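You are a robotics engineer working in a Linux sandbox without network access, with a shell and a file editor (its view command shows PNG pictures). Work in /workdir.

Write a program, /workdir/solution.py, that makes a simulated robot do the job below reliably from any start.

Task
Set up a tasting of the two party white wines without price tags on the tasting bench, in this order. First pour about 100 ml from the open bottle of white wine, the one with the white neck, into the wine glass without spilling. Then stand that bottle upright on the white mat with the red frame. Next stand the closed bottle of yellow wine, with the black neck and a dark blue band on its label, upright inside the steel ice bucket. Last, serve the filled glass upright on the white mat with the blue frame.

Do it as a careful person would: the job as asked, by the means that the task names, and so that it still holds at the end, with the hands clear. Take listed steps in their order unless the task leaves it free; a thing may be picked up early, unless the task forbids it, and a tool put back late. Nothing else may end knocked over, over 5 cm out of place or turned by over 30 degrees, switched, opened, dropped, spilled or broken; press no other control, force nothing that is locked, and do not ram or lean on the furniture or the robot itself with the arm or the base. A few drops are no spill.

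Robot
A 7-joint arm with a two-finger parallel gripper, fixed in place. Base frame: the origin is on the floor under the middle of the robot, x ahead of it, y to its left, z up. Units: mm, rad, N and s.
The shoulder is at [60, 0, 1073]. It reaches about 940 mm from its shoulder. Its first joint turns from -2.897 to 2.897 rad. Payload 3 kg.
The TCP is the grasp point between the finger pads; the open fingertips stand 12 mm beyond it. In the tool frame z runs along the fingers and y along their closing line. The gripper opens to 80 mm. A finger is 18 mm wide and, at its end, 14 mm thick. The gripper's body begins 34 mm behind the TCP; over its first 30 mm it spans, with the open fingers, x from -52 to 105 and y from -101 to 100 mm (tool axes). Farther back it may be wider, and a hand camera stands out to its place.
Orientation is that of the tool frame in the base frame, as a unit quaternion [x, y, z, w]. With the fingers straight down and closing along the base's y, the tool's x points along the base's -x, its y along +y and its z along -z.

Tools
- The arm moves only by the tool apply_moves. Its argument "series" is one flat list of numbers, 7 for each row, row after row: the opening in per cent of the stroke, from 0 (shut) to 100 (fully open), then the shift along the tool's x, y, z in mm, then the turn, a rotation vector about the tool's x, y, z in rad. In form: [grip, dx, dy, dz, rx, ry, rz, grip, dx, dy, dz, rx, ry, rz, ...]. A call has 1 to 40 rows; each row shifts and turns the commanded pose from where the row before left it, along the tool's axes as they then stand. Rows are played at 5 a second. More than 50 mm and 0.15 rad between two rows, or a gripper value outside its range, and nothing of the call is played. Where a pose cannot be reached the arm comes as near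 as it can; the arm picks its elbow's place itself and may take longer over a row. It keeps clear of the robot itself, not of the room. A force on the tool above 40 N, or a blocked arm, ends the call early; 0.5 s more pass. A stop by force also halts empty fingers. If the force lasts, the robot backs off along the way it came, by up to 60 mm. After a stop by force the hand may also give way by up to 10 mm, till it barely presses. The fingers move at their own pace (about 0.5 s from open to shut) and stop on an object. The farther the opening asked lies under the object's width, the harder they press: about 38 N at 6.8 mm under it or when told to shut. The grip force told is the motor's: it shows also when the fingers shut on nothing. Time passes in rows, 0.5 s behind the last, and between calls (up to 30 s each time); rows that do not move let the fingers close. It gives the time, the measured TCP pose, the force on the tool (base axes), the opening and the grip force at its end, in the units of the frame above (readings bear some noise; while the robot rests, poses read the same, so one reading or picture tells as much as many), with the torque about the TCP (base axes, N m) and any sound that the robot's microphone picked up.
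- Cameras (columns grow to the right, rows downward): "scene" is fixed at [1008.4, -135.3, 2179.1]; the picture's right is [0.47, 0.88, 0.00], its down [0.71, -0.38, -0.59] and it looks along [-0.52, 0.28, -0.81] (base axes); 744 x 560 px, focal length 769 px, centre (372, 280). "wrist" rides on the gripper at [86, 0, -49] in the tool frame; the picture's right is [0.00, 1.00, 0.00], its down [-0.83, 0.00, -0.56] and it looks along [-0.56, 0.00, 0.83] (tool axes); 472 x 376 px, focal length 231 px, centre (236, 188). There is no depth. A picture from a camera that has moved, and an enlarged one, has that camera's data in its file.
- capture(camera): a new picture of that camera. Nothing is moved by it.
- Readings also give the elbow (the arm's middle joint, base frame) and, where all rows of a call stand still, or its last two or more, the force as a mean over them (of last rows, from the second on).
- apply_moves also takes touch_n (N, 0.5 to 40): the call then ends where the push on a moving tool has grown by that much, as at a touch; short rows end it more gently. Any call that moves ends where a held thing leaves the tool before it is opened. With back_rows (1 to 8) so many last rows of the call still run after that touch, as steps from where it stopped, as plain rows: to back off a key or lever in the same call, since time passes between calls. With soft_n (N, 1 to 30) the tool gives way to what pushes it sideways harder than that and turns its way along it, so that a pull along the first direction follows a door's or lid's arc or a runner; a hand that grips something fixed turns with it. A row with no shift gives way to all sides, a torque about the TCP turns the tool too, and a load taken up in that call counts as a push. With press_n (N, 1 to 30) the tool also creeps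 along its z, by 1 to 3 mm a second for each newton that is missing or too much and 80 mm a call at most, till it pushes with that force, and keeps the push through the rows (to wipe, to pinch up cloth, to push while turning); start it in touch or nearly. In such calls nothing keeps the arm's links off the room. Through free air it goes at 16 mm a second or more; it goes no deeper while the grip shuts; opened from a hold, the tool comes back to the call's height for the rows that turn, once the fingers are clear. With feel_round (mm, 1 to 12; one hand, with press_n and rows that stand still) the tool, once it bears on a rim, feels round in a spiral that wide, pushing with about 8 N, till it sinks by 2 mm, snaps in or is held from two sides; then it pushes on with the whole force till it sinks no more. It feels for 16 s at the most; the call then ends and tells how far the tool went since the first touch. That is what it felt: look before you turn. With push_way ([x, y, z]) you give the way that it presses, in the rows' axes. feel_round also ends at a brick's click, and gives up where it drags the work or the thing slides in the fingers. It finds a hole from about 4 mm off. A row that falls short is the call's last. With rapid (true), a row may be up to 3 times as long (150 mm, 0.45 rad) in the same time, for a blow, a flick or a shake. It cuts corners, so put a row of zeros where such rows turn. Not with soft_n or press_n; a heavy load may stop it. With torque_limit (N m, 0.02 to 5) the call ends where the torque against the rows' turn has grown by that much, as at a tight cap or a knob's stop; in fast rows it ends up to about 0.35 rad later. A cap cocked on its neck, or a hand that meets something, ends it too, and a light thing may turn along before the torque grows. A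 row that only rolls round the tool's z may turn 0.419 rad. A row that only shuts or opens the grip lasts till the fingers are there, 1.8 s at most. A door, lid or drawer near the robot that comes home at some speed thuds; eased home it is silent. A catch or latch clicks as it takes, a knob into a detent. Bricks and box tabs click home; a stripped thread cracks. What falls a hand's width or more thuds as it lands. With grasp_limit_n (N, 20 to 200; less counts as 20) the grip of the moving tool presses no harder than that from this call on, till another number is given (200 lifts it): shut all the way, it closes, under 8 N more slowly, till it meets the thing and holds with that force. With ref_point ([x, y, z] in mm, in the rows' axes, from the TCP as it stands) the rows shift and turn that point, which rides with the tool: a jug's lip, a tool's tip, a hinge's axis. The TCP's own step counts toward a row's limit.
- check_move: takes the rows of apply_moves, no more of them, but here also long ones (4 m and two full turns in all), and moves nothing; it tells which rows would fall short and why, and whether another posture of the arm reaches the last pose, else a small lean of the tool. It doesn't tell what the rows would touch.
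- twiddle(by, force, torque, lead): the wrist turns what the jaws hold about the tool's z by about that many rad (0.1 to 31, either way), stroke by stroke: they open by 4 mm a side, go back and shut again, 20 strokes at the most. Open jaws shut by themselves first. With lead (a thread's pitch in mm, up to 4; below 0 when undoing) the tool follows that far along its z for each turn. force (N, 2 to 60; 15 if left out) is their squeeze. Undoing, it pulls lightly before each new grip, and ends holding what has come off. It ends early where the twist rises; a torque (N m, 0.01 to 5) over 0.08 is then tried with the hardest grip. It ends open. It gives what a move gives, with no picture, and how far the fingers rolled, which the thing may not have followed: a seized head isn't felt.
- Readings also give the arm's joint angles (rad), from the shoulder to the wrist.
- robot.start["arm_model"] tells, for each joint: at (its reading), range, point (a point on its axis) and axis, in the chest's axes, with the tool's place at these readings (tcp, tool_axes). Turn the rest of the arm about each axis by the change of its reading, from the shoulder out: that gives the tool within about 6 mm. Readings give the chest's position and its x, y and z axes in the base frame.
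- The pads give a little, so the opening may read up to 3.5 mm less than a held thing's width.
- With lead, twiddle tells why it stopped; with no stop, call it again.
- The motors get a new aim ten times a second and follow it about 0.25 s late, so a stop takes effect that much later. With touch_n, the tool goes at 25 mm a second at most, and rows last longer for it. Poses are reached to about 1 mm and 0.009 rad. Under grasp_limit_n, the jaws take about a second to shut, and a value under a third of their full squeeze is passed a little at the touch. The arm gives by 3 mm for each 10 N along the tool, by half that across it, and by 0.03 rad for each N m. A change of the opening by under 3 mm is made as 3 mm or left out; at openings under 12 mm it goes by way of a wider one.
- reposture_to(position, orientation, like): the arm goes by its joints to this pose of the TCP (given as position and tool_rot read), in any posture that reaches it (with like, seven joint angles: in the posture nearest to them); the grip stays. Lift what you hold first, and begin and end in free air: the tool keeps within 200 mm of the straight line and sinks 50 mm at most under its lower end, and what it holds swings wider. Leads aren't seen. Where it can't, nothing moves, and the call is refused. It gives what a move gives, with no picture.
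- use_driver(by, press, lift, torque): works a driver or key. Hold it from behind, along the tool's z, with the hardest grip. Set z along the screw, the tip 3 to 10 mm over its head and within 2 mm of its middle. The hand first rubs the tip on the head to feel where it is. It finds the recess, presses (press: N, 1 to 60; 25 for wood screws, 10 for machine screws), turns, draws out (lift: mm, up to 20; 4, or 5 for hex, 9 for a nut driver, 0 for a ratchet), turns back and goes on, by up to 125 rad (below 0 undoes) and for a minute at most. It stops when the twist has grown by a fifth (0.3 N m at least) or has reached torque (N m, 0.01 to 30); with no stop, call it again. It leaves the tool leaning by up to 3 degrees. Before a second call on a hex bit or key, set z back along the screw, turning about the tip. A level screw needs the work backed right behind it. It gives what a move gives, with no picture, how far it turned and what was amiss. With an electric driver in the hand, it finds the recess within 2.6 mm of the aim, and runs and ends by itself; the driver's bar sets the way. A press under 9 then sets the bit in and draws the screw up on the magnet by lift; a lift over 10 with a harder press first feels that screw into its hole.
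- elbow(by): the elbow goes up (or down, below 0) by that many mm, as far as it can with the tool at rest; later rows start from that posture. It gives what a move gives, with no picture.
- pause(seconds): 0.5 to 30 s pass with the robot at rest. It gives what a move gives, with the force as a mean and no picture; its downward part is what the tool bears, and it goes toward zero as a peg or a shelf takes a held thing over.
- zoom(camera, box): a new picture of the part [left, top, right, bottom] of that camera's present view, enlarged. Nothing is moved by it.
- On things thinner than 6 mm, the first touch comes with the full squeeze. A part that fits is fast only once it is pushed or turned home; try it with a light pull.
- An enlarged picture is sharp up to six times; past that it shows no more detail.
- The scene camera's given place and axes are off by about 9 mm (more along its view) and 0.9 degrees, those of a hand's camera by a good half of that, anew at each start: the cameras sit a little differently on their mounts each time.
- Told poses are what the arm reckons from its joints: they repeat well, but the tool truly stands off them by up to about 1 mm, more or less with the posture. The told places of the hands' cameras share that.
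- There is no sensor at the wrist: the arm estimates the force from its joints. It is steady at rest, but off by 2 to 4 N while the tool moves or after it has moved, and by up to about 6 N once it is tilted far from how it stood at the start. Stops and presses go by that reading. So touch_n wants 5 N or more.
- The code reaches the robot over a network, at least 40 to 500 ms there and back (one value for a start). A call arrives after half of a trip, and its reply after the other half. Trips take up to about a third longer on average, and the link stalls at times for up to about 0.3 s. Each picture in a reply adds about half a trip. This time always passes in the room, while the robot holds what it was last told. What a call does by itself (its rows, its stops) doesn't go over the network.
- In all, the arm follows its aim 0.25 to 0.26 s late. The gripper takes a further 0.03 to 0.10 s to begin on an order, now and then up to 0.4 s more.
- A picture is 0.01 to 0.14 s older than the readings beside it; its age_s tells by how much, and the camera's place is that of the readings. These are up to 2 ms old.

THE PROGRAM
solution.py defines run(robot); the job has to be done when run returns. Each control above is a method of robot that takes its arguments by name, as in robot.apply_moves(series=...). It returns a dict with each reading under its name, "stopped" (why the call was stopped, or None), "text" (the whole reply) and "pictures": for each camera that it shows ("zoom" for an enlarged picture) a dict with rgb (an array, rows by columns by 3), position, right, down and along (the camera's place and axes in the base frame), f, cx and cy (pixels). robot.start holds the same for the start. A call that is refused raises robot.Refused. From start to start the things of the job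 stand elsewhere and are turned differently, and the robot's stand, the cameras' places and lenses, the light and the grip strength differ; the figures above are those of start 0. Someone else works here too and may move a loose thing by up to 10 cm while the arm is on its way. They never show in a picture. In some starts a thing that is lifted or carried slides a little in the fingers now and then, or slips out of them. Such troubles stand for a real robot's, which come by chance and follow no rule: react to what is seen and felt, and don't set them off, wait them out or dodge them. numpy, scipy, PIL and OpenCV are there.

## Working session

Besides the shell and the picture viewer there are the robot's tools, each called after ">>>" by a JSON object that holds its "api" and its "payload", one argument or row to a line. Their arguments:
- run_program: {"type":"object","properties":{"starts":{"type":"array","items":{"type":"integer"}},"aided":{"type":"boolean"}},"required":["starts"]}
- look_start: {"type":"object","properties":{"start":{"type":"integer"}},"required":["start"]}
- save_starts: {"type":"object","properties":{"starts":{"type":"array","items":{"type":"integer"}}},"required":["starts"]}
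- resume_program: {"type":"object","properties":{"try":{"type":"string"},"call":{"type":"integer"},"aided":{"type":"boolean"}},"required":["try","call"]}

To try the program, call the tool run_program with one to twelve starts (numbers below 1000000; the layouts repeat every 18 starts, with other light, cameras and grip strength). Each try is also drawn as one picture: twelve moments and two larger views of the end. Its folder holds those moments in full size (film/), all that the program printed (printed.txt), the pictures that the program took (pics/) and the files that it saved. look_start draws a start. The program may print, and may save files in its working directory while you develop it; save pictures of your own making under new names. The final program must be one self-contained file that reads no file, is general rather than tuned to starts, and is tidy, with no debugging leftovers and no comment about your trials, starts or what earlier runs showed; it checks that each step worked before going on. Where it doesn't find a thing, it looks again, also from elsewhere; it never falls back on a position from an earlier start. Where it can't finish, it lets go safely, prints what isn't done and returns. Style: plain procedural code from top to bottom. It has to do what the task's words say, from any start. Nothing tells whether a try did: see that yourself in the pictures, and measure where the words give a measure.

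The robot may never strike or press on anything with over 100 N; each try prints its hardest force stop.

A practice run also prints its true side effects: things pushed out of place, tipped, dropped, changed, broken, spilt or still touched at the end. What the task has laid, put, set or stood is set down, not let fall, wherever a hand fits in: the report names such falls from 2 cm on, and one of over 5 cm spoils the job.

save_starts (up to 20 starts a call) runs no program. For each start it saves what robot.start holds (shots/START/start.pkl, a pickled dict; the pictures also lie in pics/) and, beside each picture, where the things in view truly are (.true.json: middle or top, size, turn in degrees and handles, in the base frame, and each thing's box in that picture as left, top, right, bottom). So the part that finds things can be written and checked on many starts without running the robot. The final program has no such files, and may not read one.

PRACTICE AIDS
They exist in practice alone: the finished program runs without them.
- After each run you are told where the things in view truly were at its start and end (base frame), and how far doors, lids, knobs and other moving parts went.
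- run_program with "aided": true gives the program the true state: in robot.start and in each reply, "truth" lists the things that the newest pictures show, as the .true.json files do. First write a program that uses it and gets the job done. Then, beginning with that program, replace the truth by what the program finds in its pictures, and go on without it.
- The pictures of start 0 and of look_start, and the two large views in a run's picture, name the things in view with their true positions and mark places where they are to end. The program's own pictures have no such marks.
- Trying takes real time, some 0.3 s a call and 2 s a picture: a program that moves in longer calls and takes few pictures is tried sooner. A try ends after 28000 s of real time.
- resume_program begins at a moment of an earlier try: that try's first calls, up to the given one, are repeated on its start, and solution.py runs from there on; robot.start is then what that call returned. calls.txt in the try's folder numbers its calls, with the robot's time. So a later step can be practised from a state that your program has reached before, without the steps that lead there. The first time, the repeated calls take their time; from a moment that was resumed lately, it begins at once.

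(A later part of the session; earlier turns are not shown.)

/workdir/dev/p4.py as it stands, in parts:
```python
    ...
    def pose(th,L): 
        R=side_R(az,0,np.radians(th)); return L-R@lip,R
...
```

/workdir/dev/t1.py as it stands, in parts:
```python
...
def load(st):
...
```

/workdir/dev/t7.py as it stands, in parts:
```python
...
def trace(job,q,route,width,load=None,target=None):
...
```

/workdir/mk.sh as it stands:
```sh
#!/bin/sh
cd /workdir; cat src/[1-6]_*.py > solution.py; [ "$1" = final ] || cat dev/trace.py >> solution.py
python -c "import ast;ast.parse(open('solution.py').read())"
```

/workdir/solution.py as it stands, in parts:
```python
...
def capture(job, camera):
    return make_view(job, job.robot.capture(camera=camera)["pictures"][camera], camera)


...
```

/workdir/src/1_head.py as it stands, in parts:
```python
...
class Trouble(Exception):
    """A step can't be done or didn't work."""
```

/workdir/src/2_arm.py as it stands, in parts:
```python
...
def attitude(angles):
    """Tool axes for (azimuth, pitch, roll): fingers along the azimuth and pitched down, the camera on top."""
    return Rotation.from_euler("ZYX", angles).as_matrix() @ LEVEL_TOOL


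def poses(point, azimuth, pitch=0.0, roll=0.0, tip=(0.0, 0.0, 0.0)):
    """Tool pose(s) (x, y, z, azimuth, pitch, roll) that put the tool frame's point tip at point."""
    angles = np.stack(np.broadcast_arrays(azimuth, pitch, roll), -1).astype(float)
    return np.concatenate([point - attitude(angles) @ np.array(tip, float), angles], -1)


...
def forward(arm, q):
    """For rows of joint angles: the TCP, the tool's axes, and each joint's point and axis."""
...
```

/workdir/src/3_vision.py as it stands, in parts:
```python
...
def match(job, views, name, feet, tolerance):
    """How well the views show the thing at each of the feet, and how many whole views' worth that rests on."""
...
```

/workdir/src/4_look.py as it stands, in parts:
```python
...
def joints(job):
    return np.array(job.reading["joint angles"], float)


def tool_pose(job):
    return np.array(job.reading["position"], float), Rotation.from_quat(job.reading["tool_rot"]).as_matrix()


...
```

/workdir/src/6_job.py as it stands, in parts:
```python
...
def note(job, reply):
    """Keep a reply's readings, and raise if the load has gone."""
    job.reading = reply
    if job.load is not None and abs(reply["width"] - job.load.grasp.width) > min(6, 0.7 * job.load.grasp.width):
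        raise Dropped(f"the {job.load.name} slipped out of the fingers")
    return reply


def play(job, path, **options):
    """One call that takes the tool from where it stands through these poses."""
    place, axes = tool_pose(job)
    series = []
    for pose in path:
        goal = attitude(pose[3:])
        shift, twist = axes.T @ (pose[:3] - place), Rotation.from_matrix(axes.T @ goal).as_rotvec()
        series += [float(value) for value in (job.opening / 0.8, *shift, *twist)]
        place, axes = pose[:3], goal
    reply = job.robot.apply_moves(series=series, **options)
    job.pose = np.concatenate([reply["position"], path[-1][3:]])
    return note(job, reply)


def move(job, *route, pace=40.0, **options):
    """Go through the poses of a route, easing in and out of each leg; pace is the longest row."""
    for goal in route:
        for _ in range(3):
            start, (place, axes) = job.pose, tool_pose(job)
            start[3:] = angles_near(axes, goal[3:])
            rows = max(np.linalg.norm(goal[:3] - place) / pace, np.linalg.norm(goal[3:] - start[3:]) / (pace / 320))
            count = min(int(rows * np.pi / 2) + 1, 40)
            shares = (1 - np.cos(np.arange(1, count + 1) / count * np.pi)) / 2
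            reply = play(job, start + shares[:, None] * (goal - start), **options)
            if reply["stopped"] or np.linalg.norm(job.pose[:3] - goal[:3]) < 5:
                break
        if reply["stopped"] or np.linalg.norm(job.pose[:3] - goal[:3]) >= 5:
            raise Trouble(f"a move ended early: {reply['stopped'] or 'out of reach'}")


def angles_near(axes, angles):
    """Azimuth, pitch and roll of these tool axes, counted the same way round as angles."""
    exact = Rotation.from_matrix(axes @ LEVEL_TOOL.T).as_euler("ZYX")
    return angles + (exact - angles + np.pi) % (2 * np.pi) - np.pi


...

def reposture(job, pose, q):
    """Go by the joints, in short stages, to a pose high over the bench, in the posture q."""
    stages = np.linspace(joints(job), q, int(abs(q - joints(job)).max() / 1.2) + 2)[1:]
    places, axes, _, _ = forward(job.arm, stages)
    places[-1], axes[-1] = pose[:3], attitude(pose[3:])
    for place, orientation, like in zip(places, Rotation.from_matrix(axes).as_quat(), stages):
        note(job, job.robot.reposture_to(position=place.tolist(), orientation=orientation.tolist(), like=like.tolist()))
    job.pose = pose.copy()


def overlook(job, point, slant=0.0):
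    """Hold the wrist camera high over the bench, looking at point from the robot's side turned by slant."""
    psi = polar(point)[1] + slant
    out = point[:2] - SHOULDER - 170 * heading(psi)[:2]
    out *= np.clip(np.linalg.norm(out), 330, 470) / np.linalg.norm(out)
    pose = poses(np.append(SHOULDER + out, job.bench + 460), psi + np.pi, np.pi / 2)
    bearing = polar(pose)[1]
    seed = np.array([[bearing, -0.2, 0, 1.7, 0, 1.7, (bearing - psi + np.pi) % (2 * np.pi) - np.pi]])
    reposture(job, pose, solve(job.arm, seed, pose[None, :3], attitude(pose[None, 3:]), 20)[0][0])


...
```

```bash
cd /workdir && cat > dev/p9.py <<'E'
def run(robot):
    import pickle
    np.set_printoptions(precision=2,suppress=True,linewidth=190)
    def rep(pose,like):
        kw={'like':like} if like else {}
        try:
            r=robot.reposture_to(position=pose[:3],orientation=Rotation.from_matrix(attitude(pose[3:])).as_quat().tolist(),**kw); print(pose,bool(like),'ok',r['joint angles'])
        except robot.Refused as e: print(pose,bool(like),e)
    q=[1.14,-0.26,0.12,1.92,-1.58,1.15,-1.48]
    rep([368,480,1440,0.1,0,0],q)
    rep([368,480,1440,0.1,0,0],None)
    rep([368,480,1420,0.1,0,0],q)
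    rep([368,480,1400,0.1,0,0],q)
    rep([368,480,1440,0.1,0,0],q)
    rep([368,480,1500,0.1,0,0],q)
    robot.capture(camera='wrist')
E
cat src/1_head.py src/2_arm.py dev/p9.py > solution.py; python -c "
import pickle
for k in range(18): print(k,pickle.load(open(f'shots/{k}/start.pkl','rb'))['pictures']['scene']['position'],end='; ')"
```

```text
0 [1008.4 -135.3 2179.1]; 1 [ 340.  1080.  1638.2]; 2 [6.0060e+02 1.8000e+00 1.9191e+03]; 3 [ 896.6  235.2 1925.2]; 4 [-228.3  461.8 1950.8]; 5 [-238.   709.9 1752. ]; 6 [ 899.8  474.8 1932.7]; 7 [ 910.2  397.5 1813.9]; 8 [1004.8  461.2 2164.3]; 9 [ -84.1  621.4 1949.5]; 10 [ 861.7 -165.6 1757. ]; 11 [ 533.4  611.  1905.6]; 12 [1297.4   47.  1927.5]; 13 [-338.8  397.  1771.1]; 14 [-221.9 1285.2 1860.8]; 15 [1029.7  447.9 1785. ]; 16 [ 606.3 -272.5 1749.7]; 17 [ 794.9   83.2 1797.5]; 
```

>>> {"api": "resume_program", "payload": {
  "try": "014_start1",
  "call": 27,
  "aided": true
}}

```text
start 1: the program ran to its end; ended at 28 s after 7 calls; force stops 0; side effects: none; picture: runs/015_start1/film.png
truly, at the start (base frame, mm): white wine bottle middle [84.0, 521.0, 1076.0], turned 136.0 degrees; wine glass middle [329.0, 356.0, 1032.0], turned -169.0 degrees; beer mat middle [327.0, 602.0, 931.0], turned 15.0 degrees; white wine bottle middle [617.0, 62.0, 1078.0], turned -71.0 degrees; beer mat middle [467.0, 448.0, 931.0], turned 146.0 degrees
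truly, at the end (base frame, mm): white wine bottle middle [84.0, 521.0, 1076.0], turned 136.0 degrees; wine glass middle [329.0, 356.0, 1032.0], turned -169.0 degrees; beer mat middle [327.0, 602.0, 931.0], turned 15.0 degrees; white wine bottle middle [617.0, 62.0, 1078.0], turned -71.0 degrees; beer mat middle [467.0, 448.0, 931.0], turned 146.0 degrees
truly, parts that move: ice bucket handle turns from 93 (shut) to -93 (open) degrees: 93 at the start, 93 to 93 on the way, 93 at the end
[368, 480, 1440, 0.1, 0, 0] True it found no way there; nothing moved
[368, 480, 1440, 0.1, 0, 0] False it found no way there; nothing moved
[368, 480, 1420, 0.1, 0, 0] True ok [1.138, -0.265, 0.12, 1.962, -1.597, 1.154, -1.429]
[368, 480, 1400, 0.1, 0, 0] True ok [1.131, -0.267, 0.126, 2.004, -1.613, 1.155, -1.382]
[368, 480, 1440, 0.1, 0, 0] True ok [1.126, -0.262, 0.129, 1.916, -1.573, 1.152, -1.477]
[368, 480, 1500, 0.1, 0, 0] True ok [1.117, -0.234, 0.134, 1.763, -1.518, 1.152, -1.614]
```

```bash
cd /workdir && python - <<'E'
s=open('src/6_job.py').read()
a=s.index('def play('); b=s.index('def move(')
s=s[:a]+'''def send(job, places, attitudes, **options):
    """One call that takes the tool from where it stands through these places and attitudes."""
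    place, axes = tool_pose(job)
    series = []
    for next_place, next_axes in zip(places, attitudes):
        twist = Rotation.from_matrix(axes.T @ next_axes).as_rotvec()
        series += [float(value) for value in (job.opening / 0.8, *axes.T @ (next_place - place), *twist)]
        place, axes = next_place, next_axes
    return job.robot.apply_moves(series=series, **options)


def play(job, path, **options):
    """One call through a list of poses."""
    path = np.array(path)
    reply = send(job, path[:, :3], attitude(path[:, 3:]), **options)
    job.pose = np.concatenate([reply["position"], path[-1, 3:]])
    return note(job, reply)


'''+s[b:]
a=s.index('def reposture('); b=s.index('def overlook')
s=s[:a]+'''def reposture(job, pose, q):
    """Go by the joints, in short stages, to a pose high over the bench, in the posture q."""
    for stage in np.linspace(joints(job), q, int(abs(q - joints(job)).max() / 1.2) + 2)[1:]:
        places, axes, _, _ = forward(job.arm, np.linspace(joints(job), stage, 25)[1:])
        try:
            reply = job.robot.reposture_to(position=places[-1].tolist(), like=stage.tolist(),
                                           orientation=Rotation.from_matrix(axes[-1]).as_quat().tolist())
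        except job.robot.Refused:
            reply = send(job, places, axes)
        if note(job, reply)["stopped"] or np.linalg.norm(reply["position"] - places[-1]) > 20:
            raise Trouble("the arm could not change its posture")
    job.pose = pose.copy()


'''+s[b:]
s=s.replace('''            start, (place, axes) = job.pose, tool_pose(job)
            start[3:] = angles_near(axes, goal[3:])
''','''            place, axes = tool_pose(job)
            start = np.concatenate([place, angles_near(axes, job.pose[3:])])
            start[3] += np.round((goal[3] - start[3]) / (2 * np.pi)) * 2 * np.pi
''')
open('src/6_job.py','w').write(s)
E
./mk.sh
```

```text
(no output)
```

>>> {"api": "run_program", "payload": {
  "starts": [1],
  "aided": true
}}

```text
start 1: the program ran to its end; ended at 330 s after 252 calls; force stops 0; side effects: none; picture: runs/016_start1/film.png
truly, at the start (base frame, mm): white wine bottle middle [84.0, 521.0, 1076.0], turned 136.0 degrees; wine glass middle [329.0, 356.0, 1032.0], turned -169.0 degrees; beer mat middle [327.0, 602.0, 931.0], turned 15.0 degrees; white wine bottle middle [617.0, 62.0, 1078.0], turned -71.0 degrees; beer mat middle [467.0, 448.0, 931.0], turned 146.0 degrees
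truly, at the end (base frame, mm): white wine bottle middle [327.0, 601.0, 1078.0], turned 152.0 degrees; wine glass middle [468.0, 447.0, 1034.0], turned -129.0 degrees; beer mat middle [327.0, 602.0, 931.0], turned 15.0 degrees; white wine bottle middle [616.0, 334.0, 1082.0], turned -31.0 degrees; beer mat middle [467.0, 448.0, 931.0], turned 146.0 degrees; ice bucket handle middle [667.0, 370.0, 1097.0], turned to 93.0 degrees (shut 93.0, open -93.0)
truly, parts that move: ice bucket handle turns from 93 (shut) to -93 (open) degrees: 93 at the start, 93 to 93 on the way, 93 at the end; kitchen scale tare button slides from 0 (shut) to 2 (open) mm: -0 at the start, -0 to -0 on the way, -0 at the end
poured 102 real 893s
```

```bash
cd /workdir; sed -e 's/ T \[[^]]*\]//' -e 's/ q \[[^]]*\]//' runs/016_start1/trace.txt | grep -v "^# [0-9]* pause" | cut -c1-170 | sed -n 12,400p
```

```text
   choose ('open bottle', 'red mat', True) total 3.0 rel -98 spot None
>> pick [] call 26
# 27 repos 0 t 22.8 [455.5, 345.4, 1398.1] F [1.6, 0.3, 1.6] w 80.0 0.0 
# 28 reposture_to REFUSED it found no way there; nothing moved
# 29 apply 24 t 28.3 [368.4, 479.6, 1439.5] F [-1.0, -2.0, 2.9] w 80.0 0.1 
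# 30 apply 16 t 32.1 [-3.7, 534.8, 1329.6] F [-0.5, -0.4, 2.5] w 80.0 0.0 
   judge red mat call 32 sw 0.77 [328.  602.  929.9] err [1. 0.]
   judge blue mat call 34 sw 0.78 [469.  447.3 929.9] err [ 2.  -0.7]
   judge bucket call 36 sw 0.67 [617.2 335.1 929.9] err [2.2 1.1]
   judge open bottle call 38 sw 0.83 [ 84.9 520.9 929.9] err [ 0.9 -0.1]
   judge closed bottle call 40 sw 0.87 [619.8  62.6 929.9] err [2.8 0.6]
   judge glass call 42 sw 0.83 [330.1 356.7 929.9] err [1.1 0.7]
# 43 apply 12 t 37.1 [-3.3, 535.5, 1045.7] F [-2.9, -1.0, 0.7] w 80.0 0.1 
   judge red mat call 45 sw 0.80 [328.  602.  929.9] err [1. 0.]
   judge blue mat call 46 s 0.83 [469.  447.3 929.9] err [ 2.  -0.7]
   judge bucket call 47 s 0.68 [617.1 334.5 929.9] err [2.1 0.5]
   judge open bottle call 49 sw 0.87 [ 85.5 520.5 929.9] err [ 1.5 -0.5]
   judge closed bottle call 51 sw 0.78 [619.7  61.7 929.9] err [ 2.7 -0.3]
   judge glass call 53 sw 0.84 [330.4 356.7 929.9] err [1.4 0.7]
# 54 apply 1 t 39.6 [-3.2, 536.8, 1044.3] F [-1.6, -1.4, 0.2] w 80.0 0.1 
# 55 apply 12 t 42.6 [81.3, 521.4, 1045.6] F [-2.1, 1.0, 3.5] w 80.0 0.0 
# 56 apply 3 t 44.0 [81.2, 521.6, 1045.7] F [-2.06, 0.84, 3.81] w 70.8 40.8 
>> pour [] call 56
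# 57 apply 7 t 46.1 [81.3, 521.8, 1144.6] F [-2.0, -1.7, -7.2] w 70.8 41.6 
   INHAND open bottle [30.4  0.3  2.8] tilt 0
# 58 apply 21 t 50.9 [413.7, 514.1, 1143.2] F [-1.2, 1.0, -9.3] w 70.8 41.0 
   judge red mat call 59 s 0.80 [328.  602.  929.9] err [1. 0.]
   judge blue mat call 60 s 0.82 [469.  447.3 929.9] err [ 2.  -0.7]
   judge bucket call 61 s 0.67 [617.1 334.5 929.9] err [2.1 0.5]
   judge closed bottle call 62 s 0.89 [620.   61.8 929.9] err [ 3.  -0.2]
   judge glass call 63 s 0.91 [331.  358.2 929.9] err [2.  2.2]
   load open bottle [-115.7    0.     5. ] call 64
# 65 apply 24 t 57.5 [413.6, 513.5, 1120.7] F [-3.0, -2.4, -9.0] w 70.8 41.0 
   flow tilt 66.0 total 0.0 rate 0.4
# 70 apply 1 t 63.6 [414.7, 514.8, 1121.2] F [-2.8, -1.5, -10.2] w 70.8 40.6 
   flow tilt 67.5 total 0.0 rate 0.0
# 75 apply 1 t 69.9 [415.4, 516.8, 1122.6] F [-2.8, -1.4, -9.4] w 70.8 41.2 
   flow tilt 69.0 total 0.0 rate 0.4
# 80 apply 1 t 76.1 [416.8, 518.0, 1124.6] F [-3.0, 0.2, -10.0] w 70.5 40.2 
   flow tilt 70.5 total 5.6 rate 1.0
# 86 apply 1 t 83.6 [415.7, 518.4, 1124.6] F [-3.0, 0.4, -9.0] w 70.5 41.0 
   flow tilt 71.5 total 7.5 rate 0.0
# 92 apply 1 t 91.0 [417.2, 519.8, 1126.4] F [-2.6, -0.3, -8.0] w 70.5 40.7 
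   flow tilt 72.5 total 7.5 rate 0.0
# 98 apply 1 t 98.6 [417.4, 519.6, 1127.6] F [-2.3, -0.1, -7.8] w 70.5 40.8 
   flow tilt 73.5 total 7.5 rate 0.0
# 104 apply 1 t 106.1 [417.3, 519.8, 1128.0] F [-3.1, -1.2, -8.4] w 70.5 40.8 
   flow tilt 74.5 total 14.1 rate 1.3
# 110 apply 1 t 113.7 [418.0, 520.7, 1129.3] F [-2.5, -1.1, -8.3] w 70.5 40.5 
   flow tilt 75.5 total 17.8 rate 0.2
# 116 apply 1 t 121.2 [418.1, 521.3, 1130.9] F [-3.2, -2.1, -9.5] w 70.5 40.3 
   flow tilt 76.5 total 17.0 rate 0.0
# 122 apply 1 t 128.6 [418.7, 522.4, 1130.9] F [-2.5, -1.0, -9.4] w 70.5 40.7 
   flow tilt 77.5 total 16.0 rate 0.0
# 128 apply 1 t 136.1 [417.6, 521.8, 1132.7] F [-1.9, -0.5, -8.4] w 70.5 41.3 
   flow tilt 78.5 total 15.0 rate 0.0
# 134 apply 1 t 143.6 [419.5, 523.0, 1133.7] F [-1.5, -0.5, -8.6] w 70.5 40.5 
   flow tilt 79.5 total 20.9 rate 1.0
# 140 apply 1 t 151.1 [418.3, 523.2, 1134.0] F [-1.4, -0.4, -8.2] w 70.5 40.6 
   flow tilt 80.5 total 28.3 rate 0.9
# 146 apply 1 t 159.3 [419.4, 523.5, 1137.0] F [-3.3, -0.4, -8.9] w 70.5 40.3 
   flow tilt 81.5 total 46.2 rate 2.6
# 152 apply 1 t 166.9 [418.9, 523.1, 1137.2] F [-2.3, -0.2, -8.5] w 70.5 40.0 
   flow tilt 82.5 total 73.2 rate 2.0
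# 159 apply 1 t 176.3 [419.6, 524.1, 1139.9] F [-3.6, -0.1, -9.3] w 70.5 40.7 
   flow tilt 83.5 total 98.3 rate 3.4
# 165 apply 4 t 184.5 [415.4, 515.5, 1122.7] F [-3.2, -1.1, -7.3] w 70.5 40.6 
# 167 apply 25 t 192.2 [413.4, 513.7, 1145.1] F [-1.0, 0.2, -9.6] w 70.5 40.1 
>> bring ['open bottle', 'red mat'] call 167
>> put ['red mat'] call 167
# 168 apply 1 t 193.2 [413.6, 513.1, 1145.9] F [-1.7, -0.2, -10.0] w 70.5 39.7 
# 169 apply 13 t 196.4 [323.4, 602.4, 1145.4] F [-1.5, -2.9, -8.0] w 70.5 39.8 
   judge red mat call 170 s 0.79 [328.  602.  929.9] err [1. 0.]
   judge blue mat call 171 s 0.82 [469.  447.3 929.9] err [ 2.  -0.7]
   judge bucket call 172 s 0.66 [617.2 334.1 929.9] err [2.2 0.1]
   judge closed bottle call 173 s 0.89 [620.   61.9 929.9] err [ 3.  -0.1]
   judge glass call 174 s 0.88 [330.5 357.5 929.9] err [1.5 1.5]
   load open bottle [-115.9    0.     5. ] call 175
>> touch_down [] call 175
# 176 apply 5 t 199.3 [322.9, 600.8, 1076.3] F [-3.3, -3.6, -8.6] w 70.5 40.4 
# 178 apply 34 t 207.0 [323.4, 601.4, 1047.8] F [-2.2, -1.4, -6.0] w 70.5 40.5 ["stopped in row 28: the force on the tool changed by as much as was asked; the commanded p
>> withdraw [] call 178
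# 179 apply 6 t 209.4 [323.4, 601.4, 1047.9] F [-2.08, -0.97, 0.88] w 80.0 0.0 
# 180 apply 10 t 211.9 [238.9, 592.7, 1048.1] F [-0.7, -2.3, 2.5] w 80.0 0.0 
# 181 apply 12 t 214.9 [238.5, 592.2, 1329.8] F [-2.2, -3.3, 1.7] w 80.0 0.1 
# 182 apply 9 t 217.3 [367.8, 480.5, 1440.2] F [-0.3, -1.8, 2.2] w 80.0 0.1 
>> find_again ['open bottle'] call 182
# 183 repos 0 t 219.1 [373.6, 422.9, 1407.0] F [1.7, -1.2, 1.6] w 80.0 0.1 
# 184 repos 0 t 220.9 [250.8, 429.3, 1389.6] F [0.5, -0.4, 1.8] w 80.0 0.0 
   judge open bottle call 186 sw 0.87 [327.8 602.2 931.4] err [0.8 1.2]
>> bring ['closed bottle', 'bucket'] call 186
   choose ('closed bottle', 'bucket', False) total 1.5 rel -45 spot None
>> pick [] call 186
# 187 repos 0 t 224.4 [484.7, 286.1, 1403.1] F [1.3, 1.7, 2.0] w 80.0 0.1 
# 188 repos 0 t 229.4 [615.1, 129.1, 1439.8] F [-1.0, -0.7, 1.8] w 80.0 0.0 
# 189 apply 5 t 231.7 [554.0, 115.6, 1329.9] F [-1.5, 0.6, 1.1] w 64.0 0.1 
   judge blue mat call 190 s 0.82 [469.  447.3 929.9] err [ 2.  -0.7]
   judge bucket call 191 s 0.65 [617.3 334.4 929.9] err [2.3 0.4]
   judge closed bottle call 193 sw 0.86 [619.8  60.5 929.9] err [ 2.8 -1.5]
   judge glass call 194 s 0.89 [330.5 356.8 929.9] err [1.5 0.8]
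# 195 apply 6 t 234.5 [553.6, 114.4, 1185.5] F [-2.0, -0.4, 1.0] w 64.0 0.0 
   judge blue mat call 196 s 0.83 [469.  447.3 929.9] err [ 2.  -0.7]
   judge bucket call 197 s 0.67 [617.7 334.2 929.9] err [2.7 0.2]
   judge closed bottle call 199 sw 0.90 [619.5  60.5 929.9] err [ 2.5 -1.5]
   judge glass call 200 s 0.89 [330.5 356.6 929.9] err [1.5 0.6]
# 201 apply 1 t 236.3 [553.7, 114.4, 1185.9] F [-1.8, -0.3, 0.9] w 64.0 0.0 
# 202 apply 12 t 239.5 [620.0, 60.4, 1185.9] F [-2.3, 0.9, 1.9] w 64.0 0.1 
# 203 apply 3 t 241.1 [619.8, 60.1, 1186.1] F [-2.39, 1.02, 1.79] w 29.2 41.7 
>> put ['bucket'] call 203
# 204 apply 21 t 246.8 [619.6, 59.9, 1511.1] F [-1.6, -0.8, -10.1] w 29.2 41.2 
   INHAND closed bottle [-104.1   -0.    29.2] tilt 0
# 205 apply 18 t 251.1 [616.9, 334.2, 1509.3] F [-2.1, -2.3, -11.1] w 29.2 41.7 
   judge blue mat call 206 s 0.83 [469.  447.3 929.9] err [ 2.  -0.7]
   judge bucket call 207 s 0.69 [617.2 334.6 929.9] err [2.2 0.6]
   judge glass call 208 s 0.88 [330.5 356.6 929.9] err [1.5 0.6]
   load closed bottle [-243.7    0.    75.4] call 209
>> touch_down [] call 209
# 210 apply 19 t 256.4 [616.7, 334.8, 1219.3] F [-0.8, -2.7, -10.6] w 29.2 40.6 
# 212 apply 35 t 264.2 [618.3, 334.2, 1190.1] F [-1.1, -1.4, -7.6] w 29.2 41.3 ["stopped in row 28: the force on the tool changed by as much as was asked; the commanded p
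>> withdraw [] call 212
# 213 apply 6 t 266.3 [618.5, 334.3, 1190.2] F [-1.35, -2.38, 1.37] w 64.2 0.0 
# 214 apply 10 t 268.9 [533.2, 332.2, 1190.4] F [-1.3, -2.1, 1.3] w 64.2 0.0 
# 215 apply 6 t 270.8 [533.8, 332.4, 1329.4] F [1.1, -3.8, 0.7] w 64.2 0.0 
# 216 apply 5 t 273.2 [526.7, 327.1, 1439.5] F [-1.7, -1.2, 0.8] w 64.2 0.1 
>> find_again ['closed bottle'] call 216
# 217 repos 0 t 275.3 [568.4, 297.2, 1294.7] F [-1.3, 0.1, 0.9] w 64.2 0.0 
# 218 repos 0 t 277.4 [529.8, 269.8, 1295.0] F [0.4, 0.5, 0.8] w 64.2 0.0 
# 219 repos 0 t 279.4 [463.6, 241.9, 1390.2] F [0.6, -0.5, 0.9] w 64.2 0.1 
   judge closed bottle call 221 sw 0.93 [617.5 334.  933.9] err [ 1.5 -0. ]
>> bring ['glass', 'blue mat'] call 221
   choose ('glass', 'blue mat', False) total 2.1 rel -75 spot None
>> pick [] call 221
# 222 repos 0 t 283.0 [472.9, 292.8, 1404.4] F [1.0, -1.2, 0.4] w 64.2 0.2 
# 223 reposture_to REFUSED it found no way there; nothing moved
# 224 apply 24 t 288.4 [368.0, 480.9, 1440.0] F [-2.2, -1.1, 2.6] w 64.2 0.1 
# 225 apply 8 t 290.6 [247.2, 390.6, 1330.3] F [-3.0, 0.2, 3.4] w 48.2 0.0 
   judge blue mat call 227 sw 0.82 [469.  447.3 929.9] err [ 2.  -0.7]
   judge glass call 229 sw 0.88 [329.5 355.7 929.9] err [ 0.5 -0.3]
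# 230 apply 14 t 294.7 [246.7, 390.4, 996.6] F [-3.3, -1.8, 2.1] w 48.2 0.1 
   judge blue mat call 232 sw 0.82 [469.  447.3 929.9] err [ 2.  -0.7]
   judge glass call 234 sw 0.70 [330.4 355.1 929.9] err [ 1.4 -0.9]
# 235 apply 1 t 296.2 [247.7, 389.2, 996.9] F [-3.0, -1.6, 2.4] w 48.2 0.0 
# 236 apply 12 t 299.9 [325.4, 358.1, 997.2] F [-2.5, -2.2, 2.5] w 48.2 0.1 
# 237 apply 3 t 301.5 [325.4, 358.0, 997.3] F [-2.36, -2.18, 2.73] w 7.0 40.7 
>> put ['blue mat'] call 237
# 238 apply 7 t 303.7 [324.6, 357.9, 1096.7] F [-1.2, -1.7, 0.4] w 7.0 40.9 
   INHAND glass [35.3  0.1  4.8] tilt 0
# 239 apply 14 t 307.0 [463.9, 445.5, 1095.7] F [-1.1, -1.5, -0.2] w 7.0 41.1 
   judge blue mat call 240 s 0.83 [469.  447.3 929.9] err [ 2.  -0.7]
   load glass [-68.   0.   5.] call 241
>> touch_down [] call 241
# 242 apply 5 t 309.0 [464.6, 446.0, 1030.0] F [-0.7, -3.2, -1.0] w 7.0 40.9 
# 244 apply 35 t 316.9 [463.7, 445.9, 999.2] F [-1.7, -3.2, 1.1] w 7.0 40.9 ["stopped in row 29: the force on the tool changed by as much as was asked; the commanded pose
>> withdraw [] call 244
# 245 apply 6 t 318.9 [463.7, 446.0, 999.5] F [-1.21, -2.9, 1.47] w 48.0 0.1 
# 246 apply 10 t 321.4 [382.8, 419.6, 999.7] F [-0.5, -2.8, 1.8] w 48.0 0.0 
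# 247 apply 13 t 324.6 [382.4, 421.0, 1329.6] F [-2.5, -4.3, 1.4] w 48.0 0.0 
# 248 apply 5 t 326.3 [406.9, 452.0, 1439.1] F [-1.3, -4.3, 1.3] w 48.0 0.2 
>> find_again ['glass'] call 248
# 249 repos 0 t 328.2 [441.7, 335.6, 1395.5] F [1.4, -1.3, -1.5] w 48.0 0.0 
# 250 repos 0 t 330.0 [354.1, 322.2, 1389.7] F [0.1, 0.0, -0.6] w 48.0 0.0 
   judge glass call 252 sw 0.87 [468.6 446.4 931.4] err [ 0.6 -0.6]
```

View /workdir/runs/016_start1/film.png

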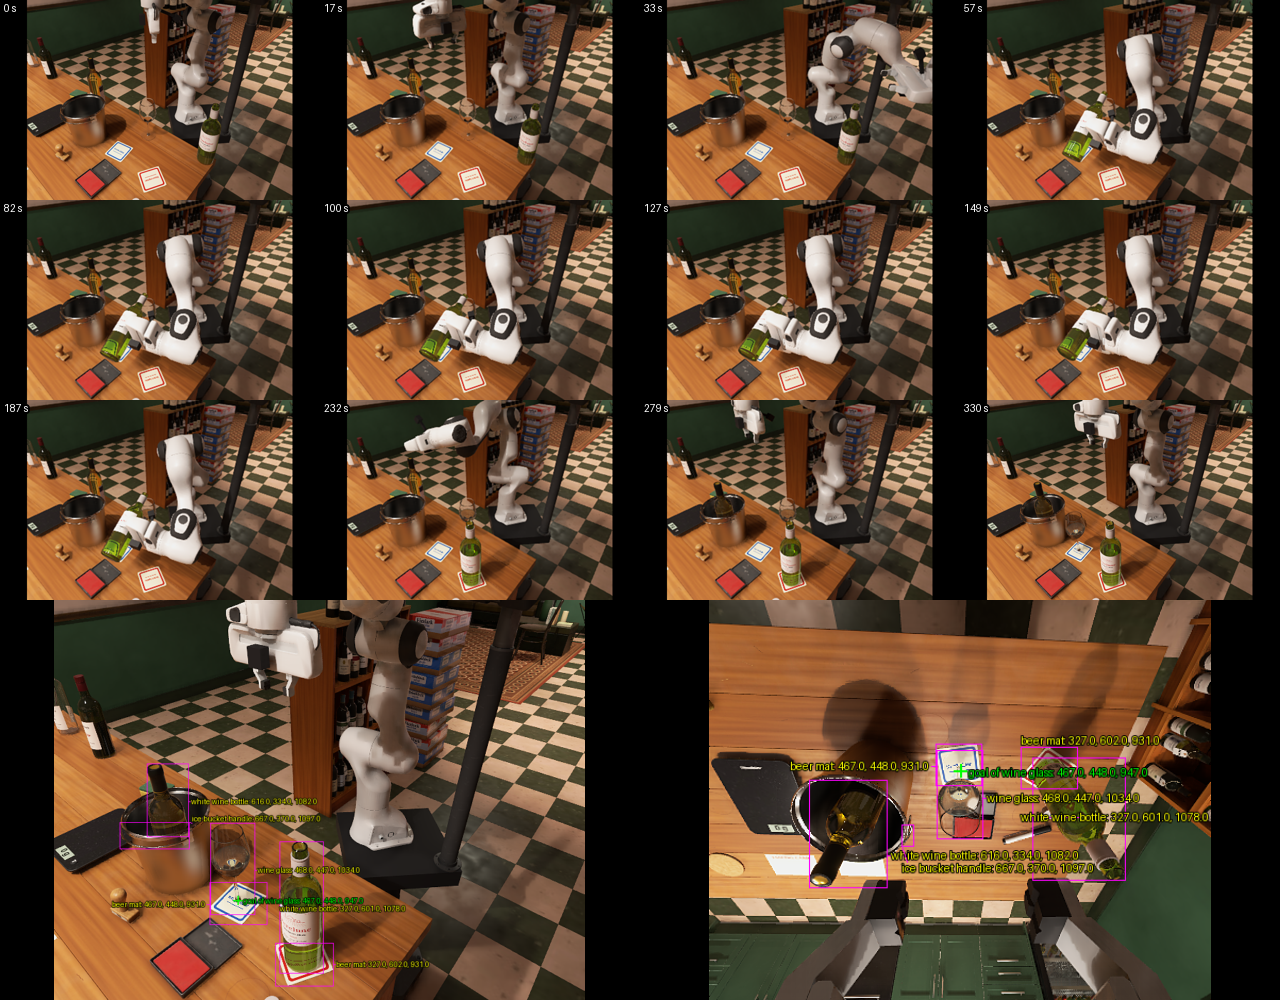

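```bash
cd /workdir && python - <<'E'
import re
t=open('runs/016_start1/trace.txt').read().split('\n')
cur=[]
for l in t:
    m=re.match(r'# (\d+) pause 0 t ([\d.]+) \[(.*?)\] F \[(.*?)\] T \[(.*?)\]',l)
    if m: F=[float(x) for x in m[4].split(',')]; cur.append((float(m[2]),F,m[3].split(', ')[2],m[5]))
    elif 'flow tilt' in l:
        print(l.split()[2],' '.join('%.2f'%c[1][2] for c in cur),'| Fx',' '.join('%.2f'%c[1][0] for c in cur),'| z',' '.join(c[2] for c in cur)); cur=[]
E
ls -la --time-style=full-iso runs/016_start1/pics | awk '{print $7,$9}' | grep png | cut -c1-8,19- | awk 'NR%6==0' | tr '\n' ' '
```

```text
66.0 -9.12 -9.14 -9.13 -9.13 | Fx -2.70 -2.68 -2.67 -2.68 | z 1120.4 1120.3 1120.3 1120.3
67.5 -9.99 -9.99 -10.01 -10.00 | Fx -2.79 -2.80 -2.83 -2.83 | z 1121.0 1121.0 1121.0 1121.0
69.0 -9.53 -9.53 -9.53 -9.52 | Fx -2.79 -2.80 -2.78 -2.78 | z 1122.7 1122.7 1122.7 1122.7
70.5 -9.88 -9.86 -9.86 -9.82 -9.83 | Fx -2.92 -2.91 -2.92 -2.92 -2.92 | z 1124.8 1124.8 1124.8 1124.8 1124.8
71.5 -9.05 -9.04 -9.03 -9.05 -9.04 | Fx -3.07 -3.05 -3.07 -3.10 -3.09 | z 1124.6 1124.6 1124.7 1124.6 1124.6
72.5 -7.81 -7.82 -7.81 -7.81 -7.82 | Fx -2.55 -2.55 -2.59 -2.58 -2.59 | z 1126.5 1126.5 1126.5 1126.5 1126.5
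73.5 -8.01 -8.03 -8.01 -8.02 -8.03 | Fx -2.44 -2.41 -2.41 -2.44 -2.47 | z 1127.3 1127.2 1127.2 1127.2 1127.2
74.5 -8.50 -8.64 -8.64 -8.60 -8.60 | Fx -2.84 -2.65 -2.66 -2.65 -2.64 | z 1127.9 1127.8 1127.8 1127.8 1127.8
75.5 -8.88 -8.88 -8.88 -8.89 -8.87 | Fx -2.41 -2.41 -2.42 -2.42 -2.39 | z 1128.9 1128.9 1128.9 1128.9 1128.9
76.5 -9.50 -9.48 -9.47 -9.48 -9.49 | Fx -3.20 -3.20 -3.18 -3.18 -3.17 | z 1130.8 1130.8 1130.8 1130.8 1130.8
77.5 -9.44 -9.43 -9.43 -9.43 -9.44 | Fx -2.53 -2.53 -2.53 -2.54 -2.54 | z 1130.9 1130.9 1130.9 1130.9 1130.9
78.5 -8.44 -8.44 -8.45 -8.44 -8.45 | Fx -1.84 -1.84 -1.84 -1.84 -1.86 | z 1132.8 1132.8 1132.8 1132.8 1132.8
79.5 -8.53 -8.51 -8.48 -8.48 -8.47 | Fx -1.55 -1.56 -1.54 -1.55 -1.56 | z 1133.7 1133.7 1133.8 1133.8 1133.8
80.5 -8.45 -8.40 -8.37 -8.38 -8.36 | Fx -1.61 -1.79 -1.79 -1.79 -1.80 | z 1133.9 1133.9 1133.9 1133.9 1133.9
81.5 -8.89 -8.84 -8.80 -8.78 -8.74 | Fx -3.23 -3.24 -3.25 -3.27 -3.26 | z 1136.9 1136.9 1137.0 1137.0 1137.0
82.5 -8.35 -8.27 -8.20 -8.15 -8.12 -8.13 | Fx -2.52 -2.53 -2.52 -2.50 -2.53 -2.54 | z 1137.3 1137.4 1137.4 1137.4 1137.4 1137.4
83.5 -9.34 -9.27 -9.21 -9.19 -9.14 | Fx -3.56 -3.56 -3.59 -3.59 -3.58 | z 1140.0 1140.0 1140.0 1140.0 1140.0
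00:00:00 005_zoom.png 00:00:00 017_zoom.png 00:00:00 023_zoom.png 00:00:00 036_zoom.png 00:00:00 042_zoom.png 00:00:00 050_zoom.png 00:00:00 056_zoom.png 00:00:00 070_zoom.png 00:00:00 201_zoom.png 00:00:00 222_zoom.png 00:00:00 229_zoom.png 00:00:00 241_zoom.png 00:00:00 263_zoom.png 00:00:00 276_zoom.png 
```

```bash
cd /workdir && cat > dev/vw.py <<'E'
# usage: vw.py run out cols cellw  name:call[,call] ...   (montage of logged close-ups)
import sys,pickle,cv2,numpy as np,glob
def views(run): return pickle.load(open(glob.glob(f'runs/{run}*/views.pkl')[0],'rb'))
def mont(ims,out,cols,w):
    ims=[cv2.resize(i,(w,int(w*0.76)),interpolation=cv2.INTER_AREA) for i in ims]
    while len(ims)%cols: ims.append(ims[0]*0)
    cv2.imwrite(out,np.vstack([np.hstack(ims[i:i+cols]) for i in range(0,len(ims),cols)])[...,::-1])
if __name__=='__main__':
    V=views(sys.argv[1]); calls=[int(c) for c in sys.argv[5:]]
    mont([cv2.imdecode(v['rgb'],1) for c in calls for e in V if e['n']==c and e['views'] for v in e['views']],sys.argv[2],int(sys.argv[3]),int(sys.argv[4]))
E
python dev/vw.py 016 pics/a.png 3 620 63 174 229 234
```

```text
(no output)
```

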